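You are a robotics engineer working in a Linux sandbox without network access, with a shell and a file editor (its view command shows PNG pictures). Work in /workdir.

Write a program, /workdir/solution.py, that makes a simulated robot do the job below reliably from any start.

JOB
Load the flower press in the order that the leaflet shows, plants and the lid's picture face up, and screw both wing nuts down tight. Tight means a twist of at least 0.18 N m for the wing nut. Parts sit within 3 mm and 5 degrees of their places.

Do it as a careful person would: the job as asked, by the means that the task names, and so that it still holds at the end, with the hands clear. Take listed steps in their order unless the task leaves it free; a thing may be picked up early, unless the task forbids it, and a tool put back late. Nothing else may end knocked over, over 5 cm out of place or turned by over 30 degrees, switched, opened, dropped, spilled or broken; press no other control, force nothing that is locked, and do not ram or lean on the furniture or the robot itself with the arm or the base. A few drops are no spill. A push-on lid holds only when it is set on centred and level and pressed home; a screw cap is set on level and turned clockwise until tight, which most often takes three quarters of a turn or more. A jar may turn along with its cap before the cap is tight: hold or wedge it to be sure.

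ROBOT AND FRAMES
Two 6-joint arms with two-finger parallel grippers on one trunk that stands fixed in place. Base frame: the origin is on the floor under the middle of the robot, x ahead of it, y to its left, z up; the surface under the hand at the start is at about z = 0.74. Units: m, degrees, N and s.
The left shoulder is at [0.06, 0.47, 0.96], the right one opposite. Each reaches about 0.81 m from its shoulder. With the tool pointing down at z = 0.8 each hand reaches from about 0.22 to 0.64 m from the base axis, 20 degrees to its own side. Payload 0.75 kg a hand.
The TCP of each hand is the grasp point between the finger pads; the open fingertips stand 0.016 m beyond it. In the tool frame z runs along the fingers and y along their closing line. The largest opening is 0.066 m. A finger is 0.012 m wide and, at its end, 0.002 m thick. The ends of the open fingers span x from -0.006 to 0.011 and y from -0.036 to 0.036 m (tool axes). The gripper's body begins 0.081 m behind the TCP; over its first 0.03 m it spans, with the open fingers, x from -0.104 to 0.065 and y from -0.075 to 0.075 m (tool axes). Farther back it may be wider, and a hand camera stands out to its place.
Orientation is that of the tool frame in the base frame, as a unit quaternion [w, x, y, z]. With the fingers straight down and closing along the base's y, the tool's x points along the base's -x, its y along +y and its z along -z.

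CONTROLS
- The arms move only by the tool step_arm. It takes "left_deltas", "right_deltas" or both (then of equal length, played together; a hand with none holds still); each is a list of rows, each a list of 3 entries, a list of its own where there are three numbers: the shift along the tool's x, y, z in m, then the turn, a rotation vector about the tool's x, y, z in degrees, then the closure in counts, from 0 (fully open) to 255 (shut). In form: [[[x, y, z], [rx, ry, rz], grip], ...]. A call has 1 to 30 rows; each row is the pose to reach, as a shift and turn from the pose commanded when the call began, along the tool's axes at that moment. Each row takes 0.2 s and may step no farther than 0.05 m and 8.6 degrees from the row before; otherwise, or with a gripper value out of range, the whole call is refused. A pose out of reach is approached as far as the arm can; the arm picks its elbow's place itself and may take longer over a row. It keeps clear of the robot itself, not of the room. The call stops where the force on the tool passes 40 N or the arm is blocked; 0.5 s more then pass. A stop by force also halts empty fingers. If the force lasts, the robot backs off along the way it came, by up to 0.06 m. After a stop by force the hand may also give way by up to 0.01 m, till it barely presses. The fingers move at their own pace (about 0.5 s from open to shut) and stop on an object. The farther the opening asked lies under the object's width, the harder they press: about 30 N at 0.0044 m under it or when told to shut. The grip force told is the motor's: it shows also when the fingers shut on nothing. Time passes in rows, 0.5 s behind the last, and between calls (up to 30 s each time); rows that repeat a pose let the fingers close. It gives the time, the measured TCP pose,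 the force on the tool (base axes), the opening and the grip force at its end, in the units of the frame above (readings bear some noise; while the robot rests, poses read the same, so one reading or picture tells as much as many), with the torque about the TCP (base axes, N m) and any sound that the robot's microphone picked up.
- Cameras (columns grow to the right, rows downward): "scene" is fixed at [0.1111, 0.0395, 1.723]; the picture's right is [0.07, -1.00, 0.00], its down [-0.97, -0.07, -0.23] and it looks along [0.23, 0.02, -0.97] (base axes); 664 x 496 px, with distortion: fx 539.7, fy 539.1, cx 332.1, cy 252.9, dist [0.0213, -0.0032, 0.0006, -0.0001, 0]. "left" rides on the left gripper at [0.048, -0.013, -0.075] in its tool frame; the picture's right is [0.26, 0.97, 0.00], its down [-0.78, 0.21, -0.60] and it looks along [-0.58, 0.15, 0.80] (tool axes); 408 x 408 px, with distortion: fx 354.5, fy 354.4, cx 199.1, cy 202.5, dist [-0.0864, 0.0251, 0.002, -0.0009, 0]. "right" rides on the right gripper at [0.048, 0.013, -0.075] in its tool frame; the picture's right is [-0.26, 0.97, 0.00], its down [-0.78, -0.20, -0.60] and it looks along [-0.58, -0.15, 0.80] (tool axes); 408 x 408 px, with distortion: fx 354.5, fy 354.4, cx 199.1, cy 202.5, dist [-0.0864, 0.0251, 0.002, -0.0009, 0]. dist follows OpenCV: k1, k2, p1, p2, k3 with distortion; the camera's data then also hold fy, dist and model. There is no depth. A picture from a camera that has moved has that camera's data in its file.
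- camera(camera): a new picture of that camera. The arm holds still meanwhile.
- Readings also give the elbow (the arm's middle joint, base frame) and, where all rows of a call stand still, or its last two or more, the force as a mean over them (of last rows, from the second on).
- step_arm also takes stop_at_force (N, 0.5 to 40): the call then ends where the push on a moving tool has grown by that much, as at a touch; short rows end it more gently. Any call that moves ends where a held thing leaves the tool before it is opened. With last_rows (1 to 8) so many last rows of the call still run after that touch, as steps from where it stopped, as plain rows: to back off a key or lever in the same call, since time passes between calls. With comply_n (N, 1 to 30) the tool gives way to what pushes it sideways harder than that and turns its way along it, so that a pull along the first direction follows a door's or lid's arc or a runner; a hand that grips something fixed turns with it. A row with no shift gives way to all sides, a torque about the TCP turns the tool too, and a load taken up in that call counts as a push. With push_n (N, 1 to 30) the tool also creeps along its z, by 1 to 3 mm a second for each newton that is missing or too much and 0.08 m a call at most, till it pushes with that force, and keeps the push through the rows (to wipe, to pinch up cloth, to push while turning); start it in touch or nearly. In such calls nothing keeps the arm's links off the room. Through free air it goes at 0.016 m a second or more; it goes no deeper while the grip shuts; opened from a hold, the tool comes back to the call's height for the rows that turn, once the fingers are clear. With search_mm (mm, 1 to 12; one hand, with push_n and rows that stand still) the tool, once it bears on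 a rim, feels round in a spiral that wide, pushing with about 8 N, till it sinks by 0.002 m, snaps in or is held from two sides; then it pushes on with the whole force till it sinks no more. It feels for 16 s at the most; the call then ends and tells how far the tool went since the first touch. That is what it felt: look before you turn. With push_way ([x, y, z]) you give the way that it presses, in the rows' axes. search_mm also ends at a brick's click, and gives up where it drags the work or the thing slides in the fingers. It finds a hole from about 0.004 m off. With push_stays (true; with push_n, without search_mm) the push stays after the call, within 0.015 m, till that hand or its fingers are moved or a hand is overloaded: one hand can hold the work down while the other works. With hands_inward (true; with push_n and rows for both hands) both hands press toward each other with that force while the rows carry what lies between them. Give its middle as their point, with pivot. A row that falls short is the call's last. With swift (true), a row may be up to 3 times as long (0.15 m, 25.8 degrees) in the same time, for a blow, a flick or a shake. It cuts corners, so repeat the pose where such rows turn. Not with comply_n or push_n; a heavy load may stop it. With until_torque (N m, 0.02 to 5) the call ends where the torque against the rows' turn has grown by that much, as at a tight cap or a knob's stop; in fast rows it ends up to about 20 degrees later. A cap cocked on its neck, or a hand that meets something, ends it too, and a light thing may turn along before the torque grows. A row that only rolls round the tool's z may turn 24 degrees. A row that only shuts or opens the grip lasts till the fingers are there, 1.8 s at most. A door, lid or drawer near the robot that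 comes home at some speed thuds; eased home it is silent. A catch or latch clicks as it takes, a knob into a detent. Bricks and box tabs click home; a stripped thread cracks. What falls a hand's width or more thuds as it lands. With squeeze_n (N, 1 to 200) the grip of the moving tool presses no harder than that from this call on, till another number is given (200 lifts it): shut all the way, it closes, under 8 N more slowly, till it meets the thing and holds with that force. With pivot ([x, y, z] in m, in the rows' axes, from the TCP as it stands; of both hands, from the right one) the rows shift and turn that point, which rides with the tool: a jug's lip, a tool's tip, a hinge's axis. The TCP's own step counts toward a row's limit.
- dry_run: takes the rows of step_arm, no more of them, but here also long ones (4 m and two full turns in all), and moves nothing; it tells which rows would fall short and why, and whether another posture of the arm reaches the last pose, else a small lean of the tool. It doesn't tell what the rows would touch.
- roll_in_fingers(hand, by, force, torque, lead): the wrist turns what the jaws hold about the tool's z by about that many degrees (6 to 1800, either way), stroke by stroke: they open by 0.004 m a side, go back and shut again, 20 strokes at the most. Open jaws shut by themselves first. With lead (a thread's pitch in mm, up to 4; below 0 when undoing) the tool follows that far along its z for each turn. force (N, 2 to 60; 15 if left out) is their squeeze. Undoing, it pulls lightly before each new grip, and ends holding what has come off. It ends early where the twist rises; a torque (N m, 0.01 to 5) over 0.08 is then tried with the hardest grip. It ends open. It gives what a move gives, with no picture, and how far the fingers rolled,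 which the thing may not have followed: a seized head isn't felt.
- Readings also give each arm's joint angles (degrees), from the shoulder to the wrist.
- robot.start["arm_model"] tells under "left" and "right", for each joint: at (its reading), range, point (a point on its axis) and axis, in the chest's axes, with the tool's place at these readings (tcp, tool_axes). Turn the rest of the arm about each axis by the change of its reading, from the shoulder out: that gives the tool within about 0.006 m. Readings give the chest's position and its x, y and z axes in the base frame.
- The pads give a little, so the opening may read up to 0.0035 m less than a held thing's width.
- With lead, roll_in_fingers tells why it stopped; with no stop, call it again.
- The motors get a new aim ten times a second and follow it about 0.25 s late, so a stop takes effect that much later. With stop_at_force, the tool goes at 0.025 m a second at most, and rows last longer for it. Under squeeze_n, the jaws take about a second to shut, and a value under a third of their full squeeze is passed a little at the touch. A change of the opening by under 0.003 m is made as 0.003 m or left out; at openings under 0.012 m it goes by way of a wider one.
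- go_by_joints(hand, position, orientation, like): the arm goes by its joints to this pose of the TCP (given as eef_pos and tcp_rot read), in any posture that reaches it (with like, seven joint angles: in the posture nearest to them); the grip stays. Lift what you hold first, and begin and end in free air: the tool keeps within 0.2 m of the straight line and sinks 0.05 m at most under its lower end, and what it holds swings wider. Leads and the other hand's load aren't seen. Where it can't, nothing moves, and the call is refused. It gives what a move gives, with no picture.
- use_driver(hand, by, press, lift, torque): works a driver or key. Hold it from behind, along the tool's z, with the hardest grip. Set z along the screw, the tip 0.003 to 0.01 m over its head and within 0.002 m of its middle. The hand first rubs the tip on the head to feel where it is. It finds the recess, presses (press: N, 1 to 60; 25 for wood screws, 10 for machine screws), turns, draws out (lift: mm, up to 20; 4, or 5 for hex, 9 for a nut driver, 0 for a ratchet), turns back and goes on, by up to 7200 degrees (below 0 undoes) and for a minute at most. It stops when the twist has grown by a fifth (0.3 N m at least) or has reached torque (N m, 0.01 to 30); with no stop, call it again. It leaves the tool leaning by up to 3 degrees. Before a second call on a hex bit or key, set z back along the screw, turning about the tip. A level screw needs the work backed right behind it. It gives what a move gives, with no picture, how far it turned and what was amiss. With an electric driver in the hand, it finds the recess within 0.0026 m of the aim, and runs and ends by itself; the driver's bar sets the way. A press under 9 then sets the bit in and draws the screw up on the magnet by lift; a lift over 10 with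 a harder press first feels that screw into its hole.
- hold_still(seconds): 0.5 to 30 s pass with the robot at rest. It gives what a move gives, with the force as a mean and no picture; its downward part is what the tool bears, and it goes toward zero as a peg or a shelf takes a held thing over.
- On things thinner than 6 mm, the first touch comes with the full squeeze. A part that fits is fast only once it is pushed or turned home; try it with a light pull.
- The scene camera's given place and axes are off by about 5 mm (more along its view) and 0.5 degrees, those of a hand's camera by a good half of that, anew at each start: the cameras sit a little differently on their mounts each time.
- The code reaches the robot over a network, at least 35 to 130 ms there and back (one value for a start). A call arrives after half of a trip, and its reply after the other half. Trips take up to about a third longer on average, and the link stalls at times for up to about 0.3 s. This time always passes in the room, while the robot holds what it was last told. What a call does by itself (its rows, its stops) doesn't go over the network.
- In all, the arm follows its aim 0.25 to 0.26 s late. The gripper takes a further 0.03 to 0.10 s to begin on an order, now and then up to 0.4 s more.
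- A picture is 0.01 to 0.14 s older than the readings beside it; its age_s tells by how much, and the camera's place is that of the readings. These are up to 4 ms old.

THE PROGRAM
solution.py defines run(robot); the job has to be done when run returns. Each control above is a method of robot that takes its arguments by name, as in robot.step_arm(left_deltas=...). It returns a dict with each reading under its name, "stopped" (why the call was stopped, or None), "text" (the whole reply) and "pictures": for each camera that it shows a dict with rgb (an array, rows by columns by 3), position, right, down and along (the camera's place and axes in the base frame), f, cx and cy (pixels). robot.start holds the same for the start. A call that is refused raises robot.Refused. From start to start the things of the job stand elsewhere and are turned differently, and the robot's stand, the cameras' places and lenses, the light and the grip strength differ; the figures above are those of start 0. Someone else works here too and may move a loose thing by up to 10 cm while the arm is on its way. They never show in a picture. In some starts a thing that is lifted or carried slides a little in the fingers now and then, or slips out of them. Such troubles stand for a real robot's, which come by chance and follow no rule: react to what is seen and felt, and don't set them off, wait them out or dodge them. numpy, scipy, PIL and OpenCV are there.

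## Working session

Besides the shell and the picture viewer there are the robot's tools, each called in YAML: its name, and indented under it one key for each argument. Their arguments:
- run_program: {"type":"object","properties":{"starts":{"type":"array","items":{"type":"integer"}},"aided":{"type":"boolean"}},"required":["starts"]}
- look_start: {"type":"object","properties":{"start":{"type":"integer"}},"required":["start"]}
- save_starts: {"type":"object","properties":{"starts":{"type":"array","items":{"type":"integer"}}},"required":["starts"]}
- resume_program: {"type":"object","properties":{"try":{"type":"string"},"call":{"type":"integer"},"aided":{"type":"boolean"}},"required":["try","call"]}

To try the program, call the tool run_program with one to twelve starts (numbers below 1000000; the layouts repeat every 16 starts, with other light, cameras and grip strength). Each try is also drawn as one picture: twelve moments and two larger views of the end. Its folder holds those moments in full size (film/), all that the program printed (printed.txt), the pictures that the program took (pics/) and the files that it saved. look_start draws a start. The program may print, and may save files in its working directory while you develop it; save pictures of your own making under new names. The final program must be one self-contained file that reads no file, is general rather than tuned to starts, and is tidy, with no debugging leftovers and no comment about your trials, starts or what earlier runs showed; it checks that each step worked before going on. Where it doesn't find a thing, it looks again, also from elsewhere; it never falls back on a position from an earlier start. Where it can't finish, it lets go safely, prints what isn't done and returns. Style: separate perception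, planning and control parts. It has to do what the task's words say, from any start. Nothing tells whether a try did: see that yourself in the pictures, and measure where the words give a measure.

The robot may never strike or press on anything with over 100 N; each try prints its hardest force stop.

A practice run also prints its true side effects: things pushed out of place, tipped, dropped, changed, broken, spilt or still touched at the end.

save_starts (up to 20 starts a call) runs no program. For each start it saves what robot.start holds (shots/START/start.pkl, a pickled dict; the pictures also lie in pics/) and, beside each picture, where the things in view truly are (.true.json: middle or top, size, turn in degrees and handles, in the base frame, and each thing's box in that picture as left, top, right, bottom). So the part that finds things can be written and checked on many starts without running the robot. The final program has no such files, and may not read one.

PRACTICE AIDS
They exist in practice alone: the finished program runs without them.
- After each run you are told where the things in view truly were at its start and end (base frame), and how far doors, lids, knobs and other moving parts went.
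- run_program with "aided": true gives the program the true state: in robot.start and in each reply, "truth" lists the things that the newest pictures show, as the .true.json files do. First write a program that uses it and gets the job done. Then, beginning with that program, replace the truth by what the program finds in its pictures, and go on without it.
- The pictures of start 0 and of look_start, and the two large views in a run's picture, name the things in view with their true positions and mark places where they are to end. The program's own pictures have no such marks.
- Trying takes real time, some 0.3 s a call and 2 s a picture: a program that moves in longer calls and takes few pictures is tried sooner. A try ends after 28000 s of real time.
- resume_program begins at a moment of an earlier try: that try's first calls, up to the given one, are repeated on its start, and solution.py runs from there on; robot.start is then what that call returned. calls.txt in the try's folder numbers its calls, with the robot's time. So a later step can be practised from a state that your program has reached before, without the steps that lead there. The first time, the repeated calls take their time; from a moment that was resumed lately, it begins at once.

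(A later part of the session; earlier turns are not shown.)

```bash
cd /workdir; cat src/30_find.py; ls runs | tail -8; cut -c1-220 runs/041*/log.txt | head -90
```

```text
# ======================================================================================================
# Perception II: finding things anywhere in pictures
# ======================================================================================================

# A colour is log(red / green), log(blue / green) and log(brightness), against the board's; then its tolerances
PALETTE = {"board": ((0, 0, 0), (0.06, 0.06, 0.4)),
           "table": ((-0.16, -0.28, 0.45), (0.06, 0.08, 0.35)),
           "wood": ((0.32, -0.63, 0.22), (0.08, 0.16, 0.33)),
           "white": ((0.04, -0.18, 0.95), (0.09, 0.15, 0.33)),
           "leaf": ((-0.23, -0.56, 0.42), (0.14, 0.22, 0.4)),
           "teal": ((-0.30, -0.21, 0.58), (0.11, 0.08, 0.38)),
           "petal": ((0.6, 0.6, 0.1), (0.45, 0.45, 0.55))}
USUAL_BOARD_COLOUR = np.array([-0.02, 0.08, 4.33])
RED = len(PALETTE)


def grid(x, y, step, z=0.0):
    """Points over a level oblong, in rows along y and columns along x."""
    columns, rows = np.meshgrid(np.arange(x[0], x[1] + step / 2, step), np.arange(y[0], y[1] + step / 2, step))
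    return np.dstack([columns, rows, np.full(rows.shape, z)])


class Pattern:
    """Patches of points in a thing's frame, each with a colour and how much that colour there speaks for the thing."""

    def __init__(self, *patches):
        self.points = np.vstack([points for points, _, _ in patches])
        self.colours = np.concatenate([np.full(len(p), list(PALETTE).index(colour)) for p, colour, _ in patches])
        self.weights = np.concatenate([np.full(len(p), weight / len(p)) for p, _, weight in patches])


def beside(shape, distance, every=2):
    """Points at a distance outside a slab's rim."""
    return (shape.points + distance * shape.normals)[shape.edge < 4][::every]


def plate_pattern(kind):
    shape = PLATES.get(kind, BASE)
    points = np.r_[grid((-0.063, 0.063), (-0.014, 0.014), 0.007).reshape(-1, 3), beside(shape, -0.004)]
    x, y = points[:, :2].T / MM
    if kind == "fern":
        outside = np.maximum(np.abs(y) - 19 * (65 - x) / 120, -55 - x)
    else:
        outside = np.min([np.hypot(x - flower, y) for flower in (-42, 0, 42)], 0) - 17
    ground, figure = {"pansy": ("white", "petal"), "fern": ("white", "leaf"), "lid": ("teal", "white")}.get(
        kind, ("wood", "wood"))
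    return Pattern((points[outside > 4], ground, 0.6), (points[outside < -3], figure, 0.4), (points, "board", -0.6),
                   (beside(shape, 0.005), ground, -0.4))


PATTERNS = {kind: plate_pattern(kind) for kind in list(PLATES) + ["base"]}
PATTERNS["kit"] = Pattern((apply(BOARD_PLACE, beside(BOARD, -0.008, 1)), "board", 0.6),
                          (apply(BOARD_PLACE, beside(BOARD, 0.008, 1)), "board", -0.6),
                          (beside(BASE, -0.006), "wood", 0.4), (beside(BASE, 0.008), "wood", -0.3))


class Sight:
    """A picture from a place that is taken as known: how like each colour its pixels are, where nothing hides them."""

    def __init__(self, view, screens):
        camera = view.camera.pose()
        self.view, self.screens, self.to_camera = copy.copy(view), screens, inverse(camera)
        self.view.camera = Thing(view.camera.belief, camera)
        pixels = grid((2, view.size[0] - 2), (2, view.size[1] - 2), 4)[..., :2]
        ground = self.view.on_level(pixels, REST_Z)
        clear = ~hidden(screens, camera[:3, 3], ground, 4 * MM)
        self.clear = cv2.resize(np.float32(clear.reshape(pixels.shape[:2])), view.size.tolist())
        self.clear[[0, -1]] = self.clear[:, [0, -1]] = 0
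        distances = np.linalg.norm(ground - camera[:3, 3], axis=1)
        smooth = cv2.GaussianBlur(view.image, (0, 0), 0.002 * view.focal[0] / np.percentile(distances, 25))
        red, green, blue = np.moveaxis(np.log(smooth + 8), -1, 0)
        colours = np.dstack([red - green, blue - green, (red + green + blue) / 3])
        on_table = clear & (np.linalg.norm(ground[:, :2] - WORK_MIDDLE, axis=1) < 0.3)
        colours -= self._board_colour(view.sample(pixels, colours).reshape(-1, 3)[on_table])
        maps = [np.exp(-0.5 * np.square((colours - mean) / width).sum(2)) for mean, width in PALETTE.values()]
        self.maps = np.float32(np.dstack(maps + [redness(view.image)]) * self.clear[..., None])

    @staticmethod
    def _board_colour(colours):
        """The colour that this camera gives the board, judged from samples that are mostly of board and table."""
        means, widths = np.transpose([PALETTE["board"], PALETTE["table"]], (1, 0, 2))
        offsets, board = (colours[:, None] - means).reshape(-1, 3), USUAL_BOARD_COLOUR
        for slack in (2, 1.5, 1):
            weights = np.exp(-0.5 * np.square((offsets - board) / (slack * widths.mean(0))).sum(1))
            board = (weights @ offsets + 10 * board) / (weights.sum() + 10)
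        return board


def likeness(sights, points, colours):
    """How like these colours the points look, on average over the sights that show them."""
    total, seen = 0, 0
    for sight in sights:
        pixels = np.clip(sight.view.pixels(apply(sight.to_camera, points)) + 0.5, 0, sight.view.size - 1).astype(int)
        total = total + sight.maps[pixels[..., 1], pixels[..., 0], colours]
        seen = seen + sight.clear[pixels[..., 1], pixels[..., 0]]
    return total / np.maximum(seen, 1)


def rating(sights, pattern, poses):
    """From 0 to 1: how well a pattern agrees with the sights at each of the poses."""
    points = pattern.points @ poses[:, :3, :3].transpose(0, 2, 1) + poses[:, None, :3, 3]
    return likeness(sights, points, pattern.colours) @ pattern.weights


def scan(sights, pattern, area, yaws, count):
    """The level poses over a grid of points at which a pattern agrees best with the sights, well apart."""
    step = area[0, 1, 0] - area[0, 0, 0]
    charts = {colour: np.float32(likeness(sights, area, colour)) for colour in set(pattern.colours)}
    reach = int(np.linalg.norm(pattern.points, axis=1).max() / step) + 1
    responses = []
    for yaw in yaws:
        columns, rows = np.rint(apply(turn(z=yaw), pattern.points)[:, :2] / step).astype(int).T + reach
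        kernels = np.zeros((len(PALETTE), 2 * reach + 1, 2 * reach + 1), np.float32)
        np.add.at(kernels, (pattern.colours, rows, columns), pattern.weights)
        responses.append(sum(cv2.filter2D(chart, -1, kernels[colour], borderType=cv2.BORDER_CONSTANT)
                             for colour, chart in charts.items()))
    response, best_yaw, poses = np.max(responses, 0), np.argmax(responses, 0), []
    for _ in range(count):
        cell = np.unravel_index(response.argmax(), response.shape)
        poses.append(frame(origin=area[cell]) @ turn(z=yaws[best_yaw[cell]]))
        response[np.all(np.abs(apply(inverse(poses[-1]), area)[..., :2]) < (0.11, 0.04), -1)] = -1
    return poses


def seek(sights, pattern, pose, deviations, rng):
    """The pose near a given one at which a pattern agrees best with the sights, and how well it does."""
    def score(poses, _):
        surprise = np.square(twists_from(pose, poses) / (deviations + 1e-9)).sum(1)
        return rating(sights, pattern, poses) - 0.002 * surprise

    stages = ((0, 25, 0.5), (0, 15, 0.3), (0, 10, 0.2), (0, 6, 0.1), (0, 4, 0.05), (0, 1, 0))
    factor = np.diag(deviations)
    return anneal(score, scattered(np.tile(pose, (1200, 1, 1)), factor, rng), factor, stages, rng, population=400)


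def red_spots(sights, area):
    """The middles of the red patches over a grid of points that are large enough for a nut, the largest first."""
    chart = cv2.GaussianBlur(np.float32(likeness(sights, area, RED)), (0, 0), 0.007 / (area[0, 1, 0] - area[0, 0, 0]))
    spots = []
    while chart.max() > 0.12:
        near = np.linalg.norm(area - area[np.unravel_index(chart.argmax(), chart.shape)], axis=2) < 0.028
        spots.append(chart[near] @ area[near] / chart[near].sum())
        chart[near] = 0
    return spots


class Silhouette:
    """The red patch around a spot of one sight, to be compared with nut poses."""

    SIZE = 72

    def __init__(self, sight, spot):
        self.view, self.to_camera = sight.view, sight.to_camera
        self.step = self.view.focal[0] * 0.080 / max(apply(self.to_camera, spot)[2], 0.05) / self.SIZE
        self.corner = self.view.project(spot) - self.step * (self.SIZE - 1) / 2
        pixels = self.corner + self.step * grid((0, self.SIZE - 1), (0, self.SIZE - 1), 1)[..., :2]
        behind = hidden(sight.screens, inverse(self.to_camera)[:3, 3], self.view.on_level(pixels, spot[2]))
        self.clear = (self.view.shows(pixels) & ~behind.reshape(pixels.shape[:2])) * 1.0
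        self.red = redness(self.view.sample(pixels)) * self.clear

    def worth(self):
        """How much of the nut this sight shows, and how finely."""
        return self.red.sum() * self.step

    def overlap(self, pose):
        """Intersection and union of the patch and a nut at this pose."""
        mask = np.zeros(self.red.shape, np.uint8)
        for solid in NUT.solids:
            corners = (self.view.pixels(apply(self.to_camera @ pose, solid.corners)) - self.corner) / self.step
            cv2.fillConvexPoly(mask, cv2.convexHull((corners * 16).astype(np.int32)), 1, shift=4)
        common = (mask * self.red).sum()
        return common, (mask * self.clear).sum() + self.red.sum() - common


def seek_nut(sights, poses, deviations, rng):
    """The pose of a nut, starting from some guesses, that best explains its red patches, and how well it does."""
    patches = [Silhouette(sight, apply(poses[0], NUT.middle)) for sight in sights]
    patches = sorted((patch for patch in patches if patch.clear.any()), key=Silhouette.worth)[-4:]
    centred = frame(origin=-NUT.middle)

    def score(candidates, _):
        counts = np.array([np.sum([(0, 1)] + [p.overlap(pose @ centred) for p in patches], 0) for pose in candidates])
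        return counts[:, 0] / counts[:, 1]

    stages = ((0, 20, 1.0), (0, 15, 0.7), (0, 10, 0.5), (0, 6, 0.3), (0, 4, 0.2), (0, 1, 0))
    pose, match = anneal(score, np.array(poses) @ inverse(centred), np.diag(deviations), stages, rng, population=240)
    return pose @ centred, match


def find_nut(sights, spot, rng):
    """The pose of a nut with its middle near a spot, and how well it explains the sights.

    Standing, lying and upside down are searched apart, as their silhouettes can be much alike.
    """
    found = []
    for attitudes in ([(0, 0)], [(118, 0), (96, 11), (96, -11), (60, 0)], [(140, 0), (180, 0)]):
        guesses = [frame(origin=spot) @ turn(z=yaw * DEG) @ turn(x=tilt * DEG) @ turn(z=roll * DEG)
                   @ frame(origin=-NUT.middle) for tilt, roll in attitudes for yaw in range(0, 360, 15)]
        found.append(seek_nut(sights, guesses, spread(3, 9), rng))
    return max(found, key=lambda entry: entry[1])
038_start2
038_start4
039_start2
040_start17
040_start18
040_start20
040_start24
041_start24
 722 1717  pic left 0.86 182 | lid 30/30 nut 66/93
 722 1717  pic scene 0.94 734 | base 70/75 lid 101/104 nut 81/102 nut 30/44
 722 1717    vs base[-2  1  0] y1 t0/0
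 724 1720  pic left 0.79 139 | lid 26/26 nut 58/90
 724 1720    vs base[-2  1  0] y1 t0/0
 727 1723  pic left 0.79 112 | lid 20/21 nut 64/89
 728 1723  pic scene 0.93 673 | base 63/70 lid 94/96 nut 83/102
 728 1723  at tw 0.00 roll 108.8 gap 26.4 F [-0.1, 0.0, 1.0] g0 z790.4  base [525. 142. 769.] y-85.0 | g nut [518. 217. 796.] y-99.0 | board [451. 113. 747.] y-90.0
 729 1725  shut tw 0.02 roll 108.7 gap 14.4 F [0.9, -1.0, 6.0] g25 z790.0  base [524. 142. 769.] y-85.0 | g nut [518. 217. 796.] y-99.0 | board [451. 113. 747.] y-90.0
 730 1725  pic left 0.65 66 | lid 17/22 nut 23/41
 731 1725  pic scene 0.95 686 | base 66/70 lid 95/96 nut 87/102
 732 1727  push 10 tw 0.02 roll 108.6 gap 14.4 F [-0.2, 0.4, 7.4] g25 z789.5  base [524. 142. 769.] y-85.0 | g nut [518. 217. 796.] y-98.0 | board [451. 113. 747.] y-90.0
 733 1728  push 20 tw 0.05 roll 108.6 gap 14.4 F [1.8, -1.3, 9.9] g25 z789.2  base [524. 142. 769.] y-85.0 | g nut [518. 217. 796.] y-98.0 | board [451. 113. 747.] y-90.0
 734 1729  turn tw 0.02 roll 105.1 gap 14.4 F [0.0, -0.6, 9.6] g25 z789.2  base [524. 142. 769.] y-85.0 | g nut [517. 218. 796.] y-100.0 | board [451. 113. 747.] y-90.0
 734 1729  twist 0.02 roll 105 gap 14.4 [0.0, -0.6, 9.6]
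 735 1730  turn tw 0.02 roll 101.3 gap 14.4 F [1.1, -0.8, 8.1] g25 z789.0  base [524. 142. 769.] y-85.0 | g nut [517. 218. 796.] y-103.0 | board [451. 113. 747.] y-90.0
 735 1730  twist 0.02 roll 101 gap 14.4 [1.1, -0.8, 8.1]
 736 1732  turn tw 0.05 roll 96.9 gap 14.4 F [1.6, -1.2, 12.1] g25 z789.0  base [524. 142. 769.] y-85.0 | g nut [517. 218. 796.] y-106.0 | board [451. 113. 747.] y-90.0
 736 1732  twist 0.05 roll 97 gap 14.4 [1.6, -1.2, 12.1]
 737 1733  turn tw 0.01 roll 93.3 gap 14.4 F [1.4, -0.7, 10.2] g25 z788.8  base [523. 142. 769.] y-85.0 | g nut [517. 218. 796.] y-108.0 | board [451. 113. 747.] y-90.0
 737 1733  twist 0.01 roll 93 gap 14.4 [1.4, -0.7, 10.2]
 738 1734  turn tw 0.01 roll 89.0 gap 14.4 F [0.8, -0.4, 9.7] g25 z788.6  base [523. 142. 769.] y-85.0 | g nut [516. 218. 796.] y-110.0 | board [451. 113. 747.] y-90.0
 738 1734  twist 0.01 roll 89 gap 14.4 [0.8, -0.4, 9.7]
 739 1735  turn tw -0.01 roll 85.3 gap 14.4 F [-0.4, -0.8, 10.2] g25 z788.1  base [523. 142. 769.] y-85.0 | g nut [516. 218. 796.] y-111.0 | board [451. 113. 747.] y-90.0
 739 1735  twist -0.01 roll 85 gap 14.4 [-0.4, -0.8, 10.2]
 740 1736  turn tw -0.01 roll 81.4 gap 14.0 F [-1.4, 1.2, 8.4] g25 z787.6  base [523. 143. 769.] y-85.0 | g nut [516. 218. 796.] y-110.0 | board [451. 113. 747.] y-90.0
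 740 1736  twist -0.01 roll 81 gap 14.0 [-1.4, 1.2, 8.4]
 741 1738  turn tw -0.02 roll 77.3 gap 14.0 F [0.9, -1.0, 9.1] g25 z786.8  base [522. 143. 769.] y-85.0 | g nut [516. 218. 796.] y-110.0 | board [451. 113. 747.] y-90.0
 741 1738  twist -0.02 roll 77 gap 14.0 [0.9, -1.0, 9.1]
 742 1739  turn tw 0.04 roll 73.3 gap 14.0 F [2.6, 0.4, 10.6] g25 z786.4  base [522. 143. 769.] y-85.0 | g nut [515. 218. 796.] y-112.0 | board [451. 113. 747.] y-90.0
 742 1739  twist 0.04 roll 73 gap 14.0 [2.6, 0.4, 10.6]
 743 1740  turn tw 0.11 roll 70.0 gap 14.0 F [0.5, -1.4, 9.9] g25 z786.1  base [522. 143. 769.] y-85.0 | g nut [515. 218. 796.] y-115.0 | board [451. 113. 747.] y-90.0
 743 1740  twist 0.11 roll 70 gap 14.0 [0.5, -1.4, 9.9]
 744 1741  turn tw 0.10 roll 65.7 gap 14.0 F [0.7, 0.7, 7.8] g25 z786.0  base [521. 143. 769.] y-85.0 | g nut [515. 219. 796.] y-119.0 | board [451. 113. 747.] y-90.0
 744 1741  twist 0.10 roll 66 gap 14.0 [0.7, 0.7, 7.8]
 745 1742  turn tw 0.08 roll 61.8 gap 14.0 F [1.2, -0.7, 9.8] g25 z785.7  base [521. 143. 769.] y-85.0 | g nut [515. 219. 796.] y-122.0 | board [451. 113. 747.] y-90.0
 745 1742  twist 0.08 roll 62 gap 14.0 [1.2, -0.7, 9.8]
 746 1744  turn tw 0.12 roll 58.1 gap 14.0 F [-0.4, 0.3, 6.4] g25 z785.8  base [521. 143. 769.] y-85.0 | g nut [515. 219. 796.] y-126.0 | board [451. 113. 747.] y-90.0
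 746 1744  twist 0.12 roll 58 gap 14.0 [-0.4, 0.3, 6.4]
 747 1745  turn tw 0.08 roll 54.3 gap 14.0 F [-1.2, -0.3, 7.2] g25 z785.9  base [521. 143. 769.] y-85.0 | g nut [515. 219. 796.] y-130.0 | board [451. 113. 747.] y-90.0
 747 1745  twist 0.08 roll 54 gap 14.0 [-1.2, -0.3, 7.2]
 748 1746  turn tw 0.07 roll 49.7 gap 14.0 F [0.9, -0.9, 9.1] g25 z785.9  base [521. 143. 769.] y-85.0 | g nut [515. 219. 796.] y-135.0 | board [451. 113. 747.] y-90.0
 748 1746  twist 0.07 roll 50 gap 14.0 [0.9, -0.9, 9.1]
 749 1747  turn tw 0.13 roll 46.4 gap 14.0 F [-1.2, 0.0, 7.2] g25 z785.9  base [521. 143. 769.] y-85.0 | g nut [515. 219. 796.] y-138.0 | board [451. 113. 747.] y-90.0
 749 1747  twist 0.13 roll 46 gap 14.0 [-1.2, 0.0, 7.2]
 750 1748  turn tw 0.11 roll 42.5 gap 14.0 F [-0.7, 0.3, 6.9] g25 z785.8  base [521. 143. 769.] y-85.0 | g nut [514. 219. 796.] y-142.0 | board [451. 113. 747.] y-90.0
 750 1748  twist 0.11 roll 43 gap 14.0 [-0.7, 0.3, 6.9]
 751 1750  turn tw 0.10 roll 38.6 gap 14.0 F [-1.6, 0.3, 6.8] g25 z785.7  base [521. 144. 769.] y-85.0 | g nut [514. 219. 796.] y-146.0 | board [451. 113. 747.] y-90.0
 751 1750  twist 0.10 roll 39 gap 14.0 [-1.6, 0.3, 6.8]
 752 1751  turn tw 0.07 roll 34.2 gap 14.0 F [-0.3, -0.4, 8.7] g25 z785.7  base [521. 144. 769.] y-85.0 | g nut [514. 219. 796.] y-151.0 | board [451. 113. 747.] y-90.0
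 752 1751  twist 0.07 roll 34 gap 14.0 [-0.3, -0.4, 8.7]
 753 1752  turn tw 0.07 roll 30.5 gap 14.0 F [-0.4, -1.3, 5.8] g25 z785.8  base [521. 144. 769.] y-85.0 | g nut [514. 219. 796.] y-154.0 | board [451. 113. 747.] y-90.0
 753 1752  twist 0.07 roll 31 gap 14.0 [-0.4, -1.3, 5.8]
 754 1753  turn tw 0.05 roll 26.4 gap 14.0 F [0.9, -0.5, 8.1] g25 z785.7  base [521. 144. 769.] y-85.0 | g nut [514. 219. 796.] y-159.0 | board [451. 113. 747.] y-90.0
 754 1753  twist 0.05 roll 26 gap 14.0 [0.9, -0.5, 8.1]
 755 1755  turn tw 0.10 roll 22.7 gap 14.0 F [-0.6, -0.3, 7.3] g25 z785.8  base [521. 144. 769.] y-85.0 | g nut [514. 219. 796.] y-162.0 | board [451. 113. 747.] y-90.0
 755 1755  twist 0.10 roll 23 gap 14.0 [-0.6, -0.3, 7.3]
 756 1756  turn tw 0.07 roll 18.7 gap 14.0 F [-0.8, -0.2, 8.4] g25 z785.7  base [521. 144. 769.] y-85.0 | g nut [514. 220. 796.] y-167.0 | board [451. 113. 747.] y-90.0
 756 1756  twist 0.07 roll 19 gap 14.0 [-0.8, -0.2, 8.4]
 757 1757  turn tw 0.10 roll 14.4 gap 14.0 F [-0.3, 0.6, 8.4] g26 z785.7  base [521. 144. 769.] y-85.0 | g nut [514. 220. 796.] y-171.0 | board [451. 113. 747.] y-90.0
 757 1757  twist 0.10 roll 14 gap 14.0 [-0.3, 0.6, 8.4]
 758 1758  turn tw 0.08 roll 10.6 gap 14.0 F [0.5, -0.7, 10.7] g26 z785.6  base [521. 144. 769.] y-85.0 | g nut [514. 220. 796.] y-175.0 | board [451. 113. 747.] y-90.0
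 758 1758  twist 0.08 roll 11 gap 14.0 [0.5, -0.7, 10.7]
 759 1759  turn tw 0.04 roll 6.6 gap 14.0 F [0.1, -0.3, 9.0] g25 z785.7  base [521. 144. 769.] y-85.0 | g nut [514. 220. 796.] y-179.0 | board [451. 113. 747.] y-90.0
 759 1759  twist 0.04 roll 7 gap 14.0 [0.1, -0.3, 9.0]
 760 1761  turn tw 0.04 roll 2.8 gap 14.0 F [1.7, -0.6, 11.9] g25 z785.6  base [521. 144. 769.] y-85.0 | g nut [514. 220. 796.] y177.0 | board [451. 113. 747.] y-90.0
 760 1761  twist 0.04 roll 3 gap 14.0 [1.7, -0.6, 11.9]
 761 1762  turn tw 0.09 roll -1.2 gap 14.0 F [0.2, -0.3, 9.8] g25 z785.5  base [521. 144. 769.] y-85.0 | g nut [514. 220. 796.] y173.0 | board [451. 113. 747.] y-90.0
 761 1762  twist 0.09 roll -1 gap 14.0 [0.2, -0.3, 9.8]
 762 1763  turn tw 0.09 roll -5.3 gap 14.0 F [0.2, -0.2, 9.4] g25 z785.5  base [521. 144. 769.] y-85.0 | g nut [514. 220. 796.] y169.0 | board [451. 113. 747.] y-90.0
 762 1763  twist 0.09 roll -5 gap 14.0 [0.2, -0.2, 9.4]
 763 1764  turn tw 0.04 roll -9.2 gap 14.0 F [2.0, 0.2, 11.3] g25 z785.4  base [521. 144. 769.] y-85.0 | g nut [514. 220. 796.] y165.0 | board [451. 113. 747.] y-90.0
 763 1764  twist 0.04 roll -9 gap 14.0 [2.0, 0.2, 11.3]
 764 1765  turn tw 0.11 roll -13.0 gap 14.0 F [-0.5, -0.6, 8.5] g25 z785.5  base [521. 144. 769.] y-85.0 | g nut [514. 220. 796.] y161.0 | board [451. 113. 747.] y-90.0
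 764 1765  twist 0.11 roll -13 gap 14.0 [-0.5, -0.6, 8.5]
 765 1767  turn tw 0.11 roll -17.3 gap 14.0 F [1.7, -1.3, 10.0] g25 z785.4  base [521. 144. 769.] y-85.0 | g nut [515. 220. 796.] y157.0 | board [451. 113. 747.] y-90.0
 765 1767  twist 0.11 roll -17 gap 14.0 [1.7, -1.3, 10.0]
 766 1768  turn tw 0.11 roll -21.1 gap 14.0 F [0.9, -0.8, 12.2] g25 z785.3  base [521. 144. 769.] y-85.0 | g nut [515. 220. 796.] y153.0 | board [451. 113. 747.] y-90.0
 766 1768  twist 0.11 roll -21 gap 14.0 [0.9, -0.8, 12.2]
 767 1769  turn tw 0.12 roll -25.0 gap 14.0 F [-0.5, -0.7, 6.5] g25 z785.4  base [521. 144. 769.] y-85.0 | g nut [515. 220. 796.] y149.0 | board [451. 113. 747.] y-90.0
 767 1769  twist 0.12 roll -25 gap 14.0 [-0.5, -0.7, 6.5]
 768 1770  turn tw 0.04 roll -29.1 gap 14.0 F [1.2, -0.3, 9.4] g25 z785.3  base [521. 144. 769.] y-85.0 | g nut [515. 220. 796.] y145.0 | board [451. 113. 747.] y-90.0
 768 1770  twist 0.04 roll -29 gap 14.0 [1.2, -0.3, 9.4]
 769 1771  turn tw 0.05 roll -33.2 gap 14.0 F [2.1, -1.3, 10.9] g25 z785.3  base [521. 144. 769.] y-85.0 | g nut [515. 220. 796.] y141.0 | board [451. 113. 747.] y-90.0
 769 1771  twist 0.05 roll -33 gap 14.0 [2.1, -1.3, 10.9]
 770 1773  turn tw 0.10 roll -37.2 gap 14.0 F [0.4, -0.5, 11.8] g25 z785.4  base [521. 144. 769.] y-85.0 | g nut [515. 220. 796.] y137.0 | board [451. 113. 747.] y-90.0
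 770 1773  twist 0.10 roll -37 gap 14.0 [0.4, -0.5, 11.8]
 771 1774  turn tw 0.06 roll -41.0 gap 14.0 F [1.6, -1.7, 10.4] g25 z785.3  base [521. 144. 769.] y-85.0 | g nut [515. 220. 796.] y133.0 | board [451. 113. 747.] y-90.0
 771 1774  twist 0.06 roll -41 gap 14.0 [1.6, -1.7, 10.4]
 772 1775  turn tw 0.09 roll -45.1 gap 14.0 F [1.5, -1.0, 11.6] g25 z785.2  base [521. 144. 769.] y-85.0 | g nut [515. 220. 796.] y129.0 | board [451. 113. 747.] y-90.0
```

```bash
cd /workdir; cat dev/dbg.py dev/ed.py dev/build.sh dev/lg.sh dev/p1.py dev/sv.py dev/env.py
```

```text
# ---------------- debugging aids
import pickle, time, traceback
np.set_printoptions(precision=1, suppress=True, linewidth=200)
KIND={'corrugated card':'card','pansy blotter':'pansy','fern blotter':'fern','flower press lid':'lid','wing nut':'nut','flower press base':'base'}
def md(t): return t/spread(1,1)
DBG=dict(prof=True,n=0,truth=None,calls=0,save=True,depth=0,t=0)
def log(*a):
    with open('log.txt','a') as f: print('%4d %4.0f'%(DBG['calls'],DBG['t']),' '*DBG['depth'],*a,file=f)
_print=print
def print(*a,**k):
    _print(*a,**k)
    if not k: log('PRINT',*a)
def draw(view,fit=None,sc=2):
    im=cv2.resize((255*(view.image[:,:,::-1]/255)**.75).astype(np.uint8),None,fx=sc,fy=sc,interpolation=cv2.INTER_CUBIC)
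    for e in (fit.edges if fit else []):
        if not len(e.points): continue
        u=view.project(apply(e.thing.pose(),e.points))
        for q,o in zip(u,fit.agreeing[e.thing]): cv2.circle(im,tuple(np.round(((q+.5)*sc-.5)*16).astype(int)),14,(255,255,0) if o else (255,0,255),-1,cv2.LINE_AA,4)
    return im
def _view(self,name):
    r=self.robot.camera(camera=name);DBG['calls']+=1;t=r.get('truth');DBG['truth']=(t['things'] if isinstance(t,dict) else t) or []
    if DBG.get('rec') is not None: DBG['rec'].append(dict(cam=name,pic=r['pictures'][name],q={s:h.q for s,h in self.scene.hands.items()},gap={s:h.gap for s,h in self.scene.hands.items()},truth=DBG['truth']))
    v=View(r['pictures'][name],self.scene.cameras[name]);v.name=name;DBG['n']+=1;v.n=DBG['calls'];v.truth=DBG['truth'];return v
Rig.view=_view
_call=Rig.call
def call(self,name,**a):
    DBG['calls']+=1;r=_call(self,name,**a);DBG['t']=r['time_s'];return r
Rig.call=call
def vs_truth(sc,things,T):
    out=[];b=[t for t in T if t['name']=='flower press board']
    off=np.r_[np.array(b[0]['centre'][:2])-sc.board.pose()[:2,3],0] if b else DBG.get('off',np.zeros(3));DBG['off']=off
    for p in things:
        c=apply(p.pose(),NUT.middle if p.kind=='nut' else (0,0,.011) if p.kind=='base' else (0,0,-p.shape.thickness/2))+off
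        C=[t for t in T if KIND.get(t['name'])==p.kind]
        if not C: continue
        t=min(C,key=lambda t:np.linalg.norm(t['centre']-c))
        out.append('%s%s y%.0f t%.0f/%d'%(p.kind,((c-t['centre'])/MM).round().astype(int),wrapped(heading(p.pose())-t['yaw']*DEG,np.pi)/DEG,slant(p.pose())/DEG,t['tilt']))
    return ' '.join(out)
_reg=Scene.register
def reg(self,view,*a,**k):
    f=_reg(self,view,*a,**k)
    log('pic',view.name,'FAILED' if f is None else '%.2f %d | '%f.share()+' '.join('%s %d/%d'%(t.kind,*c) for t,c in f.support.items() if c[1]>14 and t.kind not in('rest','board')))
    if DBG['save']: cv2.imwrite('v%04d_%s.jpg'%(view.n,view.name),draw(view,f,1.5),[cv2.IMWRITE_JPEG_QUALITY,85])
    return f
Scene.register=reg
_follow=Scene.follow
def follow(self,views,doubts):
    try: _follow(self,views,doubts)
    finally:
        if views[0].truth: log('  vs',vs_truth(self,doubts,[t for v in views for t in v.truth]))
Scene.follow=follow
class _P(pickle.Pickler):
    def persistent_id(self,o):
        for k,v in _SH.items():
            if o is v: return k
        if isinstance(o,type) and globals().get(o.__name__) is o and o.__module__==Scene.__module__: return o.__name__
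_SH=dict(NUT=NUT,BASE=BASE,BOARD=BOARD,REST=REST,**{'PLATES["%s"]'%k:v for k,v in PLATES.items()})
class _U(pickle.Unpickler):
    def persistent_load(self,k): return eval(k,globals())
def dump(job,name):
    with open(name+'.pkl','wb') as f: _P(f).dump((job.scene,{s:(a.command,a.bias,a.closure) for s,a in job.arms.items()},{k:v for k,v in job.__dict__.items() if k not in('rig','scene','arms')},DBG['calls']))
def short(a):
    if isinstance(a,Thing): return '%s@%s'%(a.kind,(a.pose()[:3,3]/MM).round().astype(int))+(' t%.0f'%(slant(a.pose())/DEG))
    if isinstance(a,Grip): return 'grip(%s w%.0f lean%.0f x%.0f c%.1f)'%(a.side,a.width/MM,slant(a.tool@DOWN)/DEG,apply(a.tool,FINGERTIP)[0]/MM,a.cost)+('->%s t%.0f lean%.0f'%((a.goal[:3,3]/MM).round().astype(int),slant(a.goal)/DEG,slant(a.goal@a.tool@DOWN)/DEG) if a.goal is not None else '')
    if isinstance(a,np.ndarray): return str(a[:3,3]/MM) if a.shape==(4,4) else ''
    return str(a) if isinstance(a,(str,int,float,bool,np.bool_)) else ''
def traced(cls,*names):
    for name in names:
        def wrap(fn,name):
            def f(self,*a,**k):
                log(name.upper(),*[short(x) for x in a]);DBG['depth']+=2
                try: r=fn(self,*a,**k)
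                except Trouble as e:
                    log('!!',str(e)[:200]);raise
                finally: DBG['depth']-=2
                if name in('survey','examine'):
                    log('=>',*[short(p) for p in [self.scene.base]+self.scene.pieces if p not in self.scene.stack and (name=='survey' or p is a[0])])
                    if DBG['truth']: log('  vs',vs_truth(self.scene,[p for p in self.scene.pieces if p not in self.scene.stack and (name=='survey' or p is a[0])],DBG.get('scene_truth',[])if name=='survey' else DBG['truth']))
                if name in('_search','seat','stroke','tighten','find_press'): log('->',r)
                return r
            return f
        setattr(cls,name,wrap(getattr(cls,name),name))
traced(Worker,'survey','examine','take','set_down','hold_over_bolts','recover')
traced(Job,'load','move_nut','start_nut','screw_down','stroke','tighten','slide_press','put_aside')
traced(Scene,'_search','seat','find_press')
_survey=Worker.survey
def survey(self,*a,**k):
    name='survey%04d'%DBG['calls'];dump(self,name);DBG['rec']=[]
    try: _survey(self,*a,**k)
    finally: pickle.dump(DBG['rec'],open(name+'_views.pkl','wb'));DBG['rec']=None
Worker.survey=survey
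_f2=Scene._fit_to
def _ft(self,sights,things):
    r=_f2(self,sights,things)
    if len(things)==1 and things[0] not in self.pieces: log('pic cand',short(things[0]),'share %.2f'%r)
    return r
Scene._fit_to=_ft
_v2=Rig.view
def _view2(self,name):
    v=_v2(self,name)
    if name=='scene': DBG['scene_truth']=v.truth
    return v
Rig.view=_view2
_thread=Worker.thread
def thread(self,thing,grip,place,bores,depth,gone_on):
    def g(at):
        r=gone_on(at);log('AT',at.ravel()/MM,r);return r
    return _thread(self,thing,grip,place,bores,depth,g)
Worker.thread=thread
_off=Arm.off_aim
def off_aim(self,m):
    r=_off(self,m);import sys
    if sys._getframe(1).f_code.co_name=='hold_over_bolts' or abs(m.mean(0)).max()>1e-9:
        l,o,a=self.way_down();log('miss' if sys._getframe(1).f_code.co_name=='hold_over_bolts' else '  aim',np.c_[(m-np.outer(m[:,2],l))@o,(m-np.outer(m[:,2],l))@a,m[:,2]].ravel()/MM,'%.2f'%r)
    return r
Arm.off_aim=off_aim
_twist=Arm.twist
def twist(self):
    t=_twist(self)
    if DBG.get('tw')!=DBG['calls']: DBG['tw']=DBG['calls'];log('twist %.2f roll %.0f gap %.1f'%(t,self.hand.q[5]/DEG,self.hand.gap/MM),self.rig.reply[self.side+'_ft_force'])
    return t
Arm.twist=twist
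_step=Job.step
def step(self):
    dump(self,'s%04d'%DBG['calls']);t0=time.time();_step(self)
Job.step=step
_send=Arm.send
def send(self,poses,**o):
    try: _send(self,poses,**o)
    finally:
        r=self.rig.reply;extra=' '.join(l for l in r['text'].split('\n') if not (l.startswith('stops so far') and not r['stopped']) and not l.startswith(('left_','right_','time_s','chest','left joints allow','right joints allow')))[:300]
        with open('moves.txt','a') as f: f.write('%d %s n%d q %s cmd-q %s F %s gap %.1f %s\n'%(DBG['calls'],self.side[0],len(poses),self.hand.q/DEG,(self.kinematics.posture(poses[-1])-self.hand.q)/DEG,r[self.side+'_ft_force'],self.hand.gap*1000,extra))
        if extra.strip(): log('TEXT',extra[:200])
Arm.send=send
_run=run
def run(robot):
    import cProfile;t0=time.time();pr=cProfile.Profile() if DBG.get('prof') else None
    if pr: pr.enable()
    try: _run(robot)
    except Exception: print(traceback.format_exc()[-900:])
    if pr: pr.disable();pr.dump_stats('prof.out')
    print('calls',DBG['calls'],'robot s %.0f'%DBG['t'],'real s %.0f'%(time.time()-t0),'cpu %.0f'%time.process_time())
def resume_from(path):
    def init(self,robot):
        self.rig=rig=Rig.__new__(Rig);rig.robot=robot;rig.scene,A,rest,DBG['calls']=_U(open(path,'rb')).load();rig.reply=robot.start;rig.arms={s:Arm(rig,s) for s in SIDES}
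        for s,a in rig.arms.items(): a.command,a.bias,a.closure=A[s]
        self.scene,self.arms=rig.scene,rig.arms;self.__dict__.update(rest);keep=set(self.examined);survey=Job.survey
        def once(self,*a,**k): Job.survey=survey;self.examined|=keep
        Job.survey=once
    Job.__init__=init
def sub(path, old, new, count=1):
    s=open(path).read()
    assert s.count(old)>=1, (path, old[:60])
    assert count!=1 or s.count(old)==1, (path, old[:60], s.count(old))
    open(path,'w').write(s.replace(old,new))
def between(path, start, end, new):
    s=open(path).read();a=s.index(start);b=s.index(end,a) if end else len(s)
    open(path,'w').write(s[:a]+new+s[b:])
H,SH,B,F,S,P,PP,PN,C,K,J=['/workdir/src/'+n+'.py' for n in '00_head 10_shapes 20_belief 30_find 40_scene 50_plan 55_plan_plates 57_plan_nuts 70_control 80_skills 90_job'.split()]
#!/bin/bash
# usage: build.sh [extra dev files...]
cd /workdir; cat src/*.py "$@" > solution.py; python3 -c "import ast;ast.parse(open('/workdir/solution.py').read())" && wc -l solution.py
#!/bin/bash
# lg.sh TRY FROM TO [all]
if [ -n "$4" ]; then P="XXXX"; else P=" pic \|  aim \|STROKE\|-> False$\| twist "; fi
grep -v "$P" /workdir/runs/$1/log.txt | awk -v a=$2 -v b=$3 '$1>=a && $1<=b' | cut -c1-${W:-165}
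exec(open('/workdir/dev/n1.py').read().split("if __name__")[0])
def true_pose(t,kind,hint=None):
    sh=PLATES[kind];P=shift(*t['centre'])@turn(z=t['yaw']*DEG)
    return P@shift(z=sh.thickness/2)
def full(s,err=(0,0,0)):
    if s in (5,8):
        exec(open('/workdir/dev/sv.py').read().split('_f=Scene')[0],globals());sc,si,T=replay('/workdir/runs/033_start%d/survey0000.pkl'%s);sc.find_plates(si);sc.find_nuts(si)
        for h in sc.hands.values(): h.kinematics.limits[:,1]+=np.array([-2,2])*DEG
        return sc
    sc,T=layout(s)
    for t in T:
        k=KIND.get(t['name'])
        if k in PLATES:
            P=true_pose(t,k)
            if t['tilt']>3:
                P=shift(*t['centre'])@turn(z=t['yaw']*DEG)@TILT.get((s,k),turn(y=-t['tilt']*DEG))@shift(z=PLATES[k].thickness/2)
            sc._add(k,P,spread(1,1))
        if t['name']=='wing nut':
            c=np.array(t['centre']);sc._add('nut',resting_on(np.r_[c[:2],floor(sc.slabs(sc.pieces),c[None])[0]],turn(z=t['yaw']*DEG)@turn(x=t['tilt']*DEG)),spread(1,1))
    for h in sc.hands.values(): sc.belief.mean[h.stand[:3]]=err
    return sc
TILT={}
def gs(sc,g,p):
    h=sc.hands[g.side];e=lambda P:(h.posture(P@g.tool,-1)[2])/DEG
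    return '%s l%.0f x%.0f d%.0f e%.0f/%.0f c%.1f'%(g.side[0],slant(g.tool@DOWN)/DEG,apply(g.tool,FINGERTIP)[0]/MM,-apply(g.tool,FINGERTIP)[2]/MM,e(p),e(g.goal),g.cost)
class Fake(Job):
    def __init__(self,sc): self.scene=sc;self.out=[];self.examined=set()
    def load(self,g,p):
        self.out.append('%s[%s]'%(p.kind,gs(self.scene,g,p.pose())));p.put(g.goal,spread(1,1));assert self.scene.seat(p)
    def take(self,p,g): self.out.append('aside %s[%s]->%s'%(p.kind,gs(self.scene,g,p.pose()) if p.kind!='nut' else '',((inverse(self.scene.kit())@g.goal)[:3,3]/MM).round().astype(int)))
    def set_down(self,p,g): p.put(g.goal,spread(1,1))
    def survey(self,*a):
        sc=self.scene
        if len(sc.loose(*PLATES))+len(sc.stack)<6: sc._add('fern',sc.kit()@REST_PLACES[4]@shift(z=.002),spread(1,1))
        for p in sc.loose('fern','pansy'):
            if slant(p.pose())>.05 and not intruders(sc,p.shape,p.pose()): p.put(shift(*p.pose()[:2,3],.757)@turn(z=heading(p.pose())),spread(1,1))
    def examine(self,n): pass
def sim(sc):
    j=Fake(sc);t0=time.time()
    try:
        for _ in range(16):
            if len(sc.stack)<6: j.step_plates()
    except Trouble as e: j.out.append('!!! %s'%e)
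    return ' '.join(j.out)+' %.0fs'%(time.time()-t0)
if __name__=='__main__':
    for s in map(int,sys.argv[1:]): print(s,sim(full(s)),flush=True)
exec(open('/workdir/dev/env.py').read())
KIND.update({'wing nut':'nut','flower press base':'base'})
def replay(path):
    sc,*_=load(path);V=pickle.load(open(path.replace('.pkl','_views.pkl'),'rb'));sights=[];T={}
    for v in V:
        for s,h in sc.hands.items(): h.moved_to(v['q'][s],v['gap'][s])
        view=View(v['pic'],sc.cameras[v['cam']])
        for t in v['truth'] or []: T[(t['name'],tuple(np.round(t['centre'],2)))]=t
        if not sc.board:
            if sc.find_kit(view): sc.find_resting_plates(sc.sight(view))
            continue
        if sc.register(view) or not sc.vague(view.camera): sights.append(sc.sight(view))
    return sc,sights,list(T.values())
def report(sc,T):
    b=[t for t in T if t['name']=='flower press board'];off=np.r_[np.array(b[0]['centre'][:2])-sc.board.pose()[:2,3],0] if b else 0;out=[];used=[]
    for p in [sc.base]+[p for p in sc.pieces if p not in sc.stack]:
        c=apply(p.pose(),NUT.middle if p.kind=='nut' else (0,0,.011) if p.kind=='base' else (0,0,-p.shape.thickness/2))+off
        C=[t for t in T if KIND.get(t['name'])==p.kind]
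        if not C: out.append(p.kind+'?');continue
        t=min(C,key=lambda t:np.linalg.norm(t['centre']-c));e=(c-t['centre'])/MM;y=wrapped(heading(p.pose())-t['yaw']*DEG,np.pi)/DEG
        bad=np.abs(e).max()>(5 if p.kind=='nut' else 2.6) or (p.kind!='nut' and (abs(y)>2 or abs(slant(p.pose())/DEG-t['tilt'])>2.5))
        out.append(('**%s%s y%.0f t%.0f/%d**'%(p.kind,e.round().astype(int),y,slant(p.pose())/DEG,t['tilt'])) if bad else p.kind)
    want=list(LEAFLET_ORDER[len(sc.stack):])
    for p in sc.loose(*PLATES): want.remove(p.kind)
    return 'stack %d '%len(sc.stack)+' '.join(out)+(' MISSING %s'%want if want else '')
_f=Scene._fit_to
def _ft(self,sights,things):
    r=_f(self,sights,things)
    if os.environ.get("V"): print("   ",[t.kind for t in things],(things[0].pose()[:3,3]*1000).round() if things else "","%.2f"%r)
    return r
Scene._fit_to=_ft
if __name__=='__main__':
    for path in sys.argv[1:]:
        t0=time.time();sc,sights,T=replay(path);t1=time.time()
        r=sc.find_press(sights)
        if len(sc.stack)<6: sc.find_plates(sights)
        t2=time.time();sc.find_nuts(sights)
        print(path[-28:-4],r,report(sc,T),'%.0f+%.0f+%.0fs'%(t1-t0,t2-t1,time.time()-t2),flush=True)
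import glob,pickle,sys,time,os
import numpy as np
for f in sorted(glob.glob('/workdir/src/*.py')): exec(compile(open(f).read(),f,'exec'))
np.set_printoptions(precision=2,suppress=True,linewidth=220)
KIND={'corrugated card':'card','pansy blotter':'pansy','fern blotter':'fern','flower press lid':'lid'}
def things_of(t): return t['things'] if isinstance(t,dict) else t
def data(s): return pickle.load(open(glob.glob(f'/workdir/runs/011_start{s}/data.pkl')[0],'rb'))
STARTS=[0,1,2,4,5,6,8,9,13,14,15,40]
def draw(view,fit=None,sc=2,box=None):
    im=cv2.resize((255*(view.image[:,:,::-1]/255)**.75).astype(np.uint8),None,fx=sc,fy=sc,interpolation=cv2.INTER_CUBIC)
    for e in (fit.edges if fit else []):
        if not len(e.points): continue
        u=view.project(apply(e.thing.pose(),e.points));ok=e.found&(abs(e.misses(view.camera.pose(),e.thing.pose()))<1)
        for q,o in zip(u,ok): cv2.circle(im,tuple(np.round(((q+.5)*sc-.5)*16).astype(int)),14,(255,255,0) if o else (255,0,255),-1,cv2.LINE_AA,4)
    return im
def sheet(ims,cols,out='/workdir/view/m.png'):
    H=max(i.shape[0] for i in ims);W=max(i.shape[1] for i in ims);M=np.zeros(((len(ims)+cols-1)//cols*H,cols*W,3),np.uint8)
    for k,i in enumerate(ims): M[k//cols*H:k//cols*H+i.shape[0],k%cols*W:k%cols*W+i.shape[1]]=i
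    cv2.imwrite(out,M)
def md(t): return t/spread(1,1)
class _U(pickle.Unpickler):
    def persistent_load(self,k): return eval(k,globals())
def load(p): return _U(open(p,'rb')).load()
```

```bash
cd /workdir; grep -v " twist " runs/041*/log.txt | tail -22 | cut -c1-260; cat runs/041*/printed.txt | tail -20 | cut -c1-300; grep -n "START_NUT" -A22 runs/040_start24/log.txt | grep -v " pic \|  aim" | cut -c1-170 | head -70
```

```text
 777 1781  turn tw 0.11 roll -65.2 gap 14.0 F [0.9, -1.3, 11.2] g25 z785.3  base [521. 144. 769.] y-86.0 | g nut [515. 220. 796.] y109.0 | board [451. 113. 747.] y-90.0
 778 1782  turn tw 0.11 roll -69.2 gap 14.0 F [0.5, -0.8, 10.7] g25 z785.2  base [521. 144. 769.] y-86.0 | g nut [515. 220. 796.] y105.0 | board [451. 113. 747.] y-90.0
 779 1784  turn tw 0.13 roll -73.2 gap 14.0 F [0.3, -0.4, 10.2] g25 z785.2  base [521. 144. 769.] y-86.0 | g nut [515. 220. 796.] y101.0 | board [451. 113. 747.] y-90.0
 780 1785  turn tw 0.06 roll -77.2 gap 14.0 F [1.4, -1.6, 10.9] g25 z785.2  base [521. 144. 769.] y-86.0 | g nut [515. 220. 796.] y97.0 | board [451. 113. 747.] y-90.0
 781 1786  turn tw 0.35 roll -80.9 gap 14.0 F [0.3, -0.7, 11.6] g25 z785.2  base [521. 144. 769.] y-86.0 | g nut [515. 220. 796.] y96.0 | board [451. 113. 747.] y-90.0
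 782 1787  turn tw 0.36 roll -84.7 gap 14.0 F [-0.6, -1.2, 8.4] g25 z785.1  base [516. 143. 769.] y-89.0 | g nut [515. 219. 796.] y93.0 | board [451. 113. 747.] y-90.0
 783 1788  turn tw 0.37 roll -88.4 gap 14.0 F [0.6, -2.6, 10.9] g25 z784.9  base [511. 143. 769.] y-93.0 | g nut [514. 219. 796.] y89.0 | board [451. 113. 747.] y-90.0
 784 1790  turn tw 0.42 roll -92.9 gap 14.0 F [0.1, -2.6, 12.7] g24 z785.3  base [504. 142. 769.] y-97.0 | g nut [513. 218. 796.] y85.0 | board [451. 113. 747.] y-90.0
 785 1791  turn tw 0.36 roll -96.6 gap 14.0 F [1.2, -1.4, 11.1] g25 z785.0  base [499. 143. 769.] y-101.0 | g nut [513. 218. 796.] y81.0 | board [451. 113. 747.] y-90.0
 786 1792  turn tw 0.30 roll -101.5 gap 14.0 F [0.1, -1.9, 11.3] g25 z785.0  base [492. 145. 769.] y-106.0 | g nut [513. 218. 796.] y76.0 | board [451. 113. 747.] y-90.0
 787 1793  turn tw 0.30 roll -105.3 gap 14.4 F [0.0, -1.1, 11.2] g25 z785.0  base [487. 146. 769.] y-109.0 | g nut [512. 218. 796.] y73.0 | board [451. 113. 747.] y-90.0
 788 1794  turn tw 0.34 roll -109.6 gap 14.4 F [-0.5, -0.8, 11.0] g25 z785.0  base [482. 148. 769.] y-114.0 | g nut [512. 217. 796.] y68.0 | board [451. 113. 747.] y-90.0
 789 1796  turn tw 0.35 roll -113.4 gap 14.4 F [-0.3, -2.1, 11.9] g25 z784.9  base [478. 150. 769.] y-117.0 | g nut [512. 217. 796.] y65.0 | board [451. 113. 747.] y-90.0
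 790 1797  turn tw 0.31 roll -117.9 gap 14.4 F [-0.5, -1.9, 12.1] g25 z784.9  base [472. 152. 769.] y-122.0 | g nut [512. 217. 796.] y60.0 | board [451. 113. 747.] y-90.0
 791 1798  turn tw 0.38 roll -122.0 gap 14.4 F [-0.9, -1.7, 12.1] g25 z785.0  base [468. 155. 769.] y-126.0 | g nut [512. 217. 796.] y56.0 | board [451. 113. 747.] y-90.0
 792 1799  turn tw 0.31 roll -125.6 gap 14.4 F [-0.7, -1.0, 12.8] g25 z784.9  base [464. 158. 769.] y-129.0 | g nut [512. 217. 796.] y53.0 | board [451. 113. 747.] y-90.0
 793 1801  unpush tw 0.13 roll -126.2 gap 14.0 F [-0.4, -0.2, -0.2] g25 z785.8  base [464. 159. 769.] y-130.0 | g nut [513. 217. 796.] y52.0 | board [451. 113. 747.] y-90.0
 794 1801  pic left FAILED
 795 1803  open tw 0.03 roll -126.3 gap 32.0 F [-2.2, -0.3, 0.1] g0 z786.1  base [464. 160. 769.] y-130.0 | g nut [512. 218. 796.] y53.0 | board [451. 113. 747.] y-90.0
 797 1805  pic left 0.76 151 | nut 61/101
 798 1805  pic scene 0.91 510 | nut 61/102
 798 1805  [{'name': 'flower press base', 'centre': [0.464, 0.16, 0.769], 'size': [0.2, 0.064, 0.046], 'yaw': -130.0, 'tilt': 0, 'foot_top_z': [0.746, 0.792]}, {'name': 'corrugated card', 'centre': [0.463, 0.159, 0.766], 'size': [0.18, 0.056, 0.004], 'yaw': -1
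426: 530 1223  START_NUT nut@[291 121 746] t0 0 left
427- 530 1223    TAKE nut@[291 121 746] t0 grip(left w40 lean0 x0 c0.0)
430- 535 1235        vs nut[ 0 -2  0] y1 t0/0
432- 537 1238        vs nut[ 0 -2  0] y1 t0/0
436- 547 1248        vs nut[-1 -2  0] y1 t2/1
437- 547 1248    HOLD_OVER_BOLTS nut@[289 123 790] t2 grip(left w40 lean0 x0 c0.0) [-76.   0.  34.] 
440- 553 1266        vs base[0 2 0] y1 t0/0 nut[-1  2 -1] y1 t1/1
446- 559 1277        vs nut[-1  2  0] y1 t1/1
447- 559 1277      miss [-0.3  0.1 -0.5] 0.47
--
675: 849 1960  START_NUT nut@[361 122 746] t0 1 left
676- 849 1960    TAKE nut@[361 122 746] t0 grip(left w40 lean0 x0 c0.0)
679- 854 1976      _SEARCH nut@[361 122 746] t0 [361.  122.3 746.1] 
680- 854 1976      -> True
683- 854 1976        vs nut[-6  6  0] y1 t2/0
685- 856 1983        vs nut[-7  6  0] y1 t2/0
689- 866 1997      _SEARCH nut@[343 142 776] t3 [343.1 141.9 775.7] 
690- 866 1997      -> True
692- 866 1997        vs nut[-7  7  0] y3 t4/2
693- 866 1997    HOLD_OVER_BOLTS nut@[346 136 775] t4 grip(left w40 lean0 x0 c0.0) [76.  0. 34.] 
696- 871 2014      _SEARCH base@[454 171 758] t0 [453.9 171.4 758. ] 
697- 871 2014        FIND_PRESS 
```

```bash
cd /workdir; for d in runs/03[4-9]* runs/040*; do [ -f $d/log.txt ] && { s=$(grep -o "START_NUT\|SCREW_DOWN\|STROKE\|TIGHTEN" $d/log.txt | uniq -c | awk '{printf "%s×%s ", substr($2,1,5),$1}'); [ -n "$s" ] && echo "$d $s"; }; done; dev/lg.sh 040_start24 547 720 | grep -v "miss\|HOLD" | head -60
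```

```text
runs/040_start17 START×2 SCREW×1 STROK×10 TIGHT×1 SCREW×1 STROK×1 TIGHT×1 SCREW×1 STROK×1 TIGHT×1 STROK×1 TIGHT×1 SCREW×1 STROK×1 TIGHT×1 STROK×1 TIGHT×1 STROK×1 TIGHT×1 STROK×1 TIGHT×1 START×1 
runs/040_start18 START×1 SCREW×1 STROK×10 TIGHT×1 START×1 
runs/040_start24 START×1 SCREW×1 STROK×10 TIGHT×1 SCREW×1 STROK×1 TIGHT×1 STROK×1 TIGHT×1 SCREW×1 STROK×1 TIGHT×1 START×1 SCREW×1 STROK×10 TIGHT×1 
 547 1248        vs nut[-1 -2  0] y1 t2/1
 553 1266        vs base[0 2 0] y1 t0/0 nut[-1  2 -1] y1 t1/1
 559 1277        vs nut[-1  2  0] y1 t1/1
 562 1279      vs nut[-1  1  0] y1 t0/1 base[0 1 0] y1 t0/1
 562 1279    AT [ 0.3  0.2 -0.3] True
 568 1303  SCREW_DOWN 0 left
 569 1303      vs base[0 1 0] y0 t0/0 nut[-2  1  0] y1 t0/0
 572 1310      vs base[0 1 0] y0 t0/0 nut[-2  2  0] y0 t0/0
 581 1332      vs base[14 -1  0] y11 t0/0 nut[-1  0  0] y1 t0/0
 584 1340      vs base[14  0  0] y11 t0/0 nut[-1  1  0] y1 t0/0
 593 1360      vs base[17 -2  0] y14 t0/0 nut[-2  0 -1] y1 t0/0
 596 1367      vs base[17 -1  0] y14 t0/0 nut[-2  1  0] y1 t0/0
 605 1389      vs base[24 -3  0] y20 t0/0 nut[-1  1  0] y1 t0/0
 608 1396      vs base[24 -3  0] y20 t0/0 nut[-1  1  0] y1 t0/0
 616 1418      vs base[23 -4  0] y20 t0/0 nut[-1  1 -1] y1 t1/0
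 619 1425      vs base[24 -3  0] y20 t0/0 nut[-1  2  0] y1 t0/0
 627 1445      vs base[24 -4  0] y20 t0/0 nut[-1  0  0] y1 t1/0
 630 1452      vs base[24 -3  0] y20 t0/0 nut[-1  1  0] y1 t1/0
 636 1469      vs base[24 -3  0] y20 t0/0 nut[-1  0 -1] y1 t1/0
 639 1477      vs base[23 -2  0] y20 t0/0 nut[-1  1  0] y1 t1/0
 648 1498      vs base[23 -4  0] y20 t0/0 nut[-1  0 -1] y0 t0/0
 651 1505      vs base[23 -3  0] y20 t0/0 nut[-1  1  0] y0 t0/0
 656 1523      vs base[23 -3  0] y18 t0/0 nut[-2  1 -1] y1 t0/0
 659 1530      vs base[22 -2  0] y18 t0/0 nut[-2  2 -1] y1 t0/0
 666 1550      vs base[23 -3  0] y19 t0/0 nut[-2  0  0] y1 t1/0
 669 1557      vs base[23 -2  0] y18 t0/0 nut[-2  1  0] y0 t0/0
 673 1579      TEXT stopped in row 21 (left hand): the held thing left the tool; the commanded pose is now the measured one
 673 1579    -> True
 673 1579    TIGHTEN grip(left w40 lean0 x0 c0.0)
 675 1581    !! the left hand does not hold what it should
 675 1581  PRINT Trying again, as the left hand does not hold what it should
 675 1581  RECOVER
 681 1591  SURVEY
 705 1661    FIND_PRESS 
 705 1661    -> True
 705 1661  => base@[522 152 758] t0 nut@[367 120 746] t2 nut@[515 228 786] t2
 705 1661    vs nut[-1  0  0] y2 t2/0 nut[-2  2  0] y1 t2/0
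 705 1661  EXAMINE nut@[367 120 746] t2
 712 1697  => nut@[366 120 746] t0
 712 1697    vs nut[-1 -1  0] y1 t0/0
 712 1697  EXAMINE nut@[515 228 786] t2
 717 1707  => nut@[515 228 786] t1
 717 1707    vs nut[-2  2  0] y1 t1/0
 717 1707  SCREW_DOWN 0 left
```

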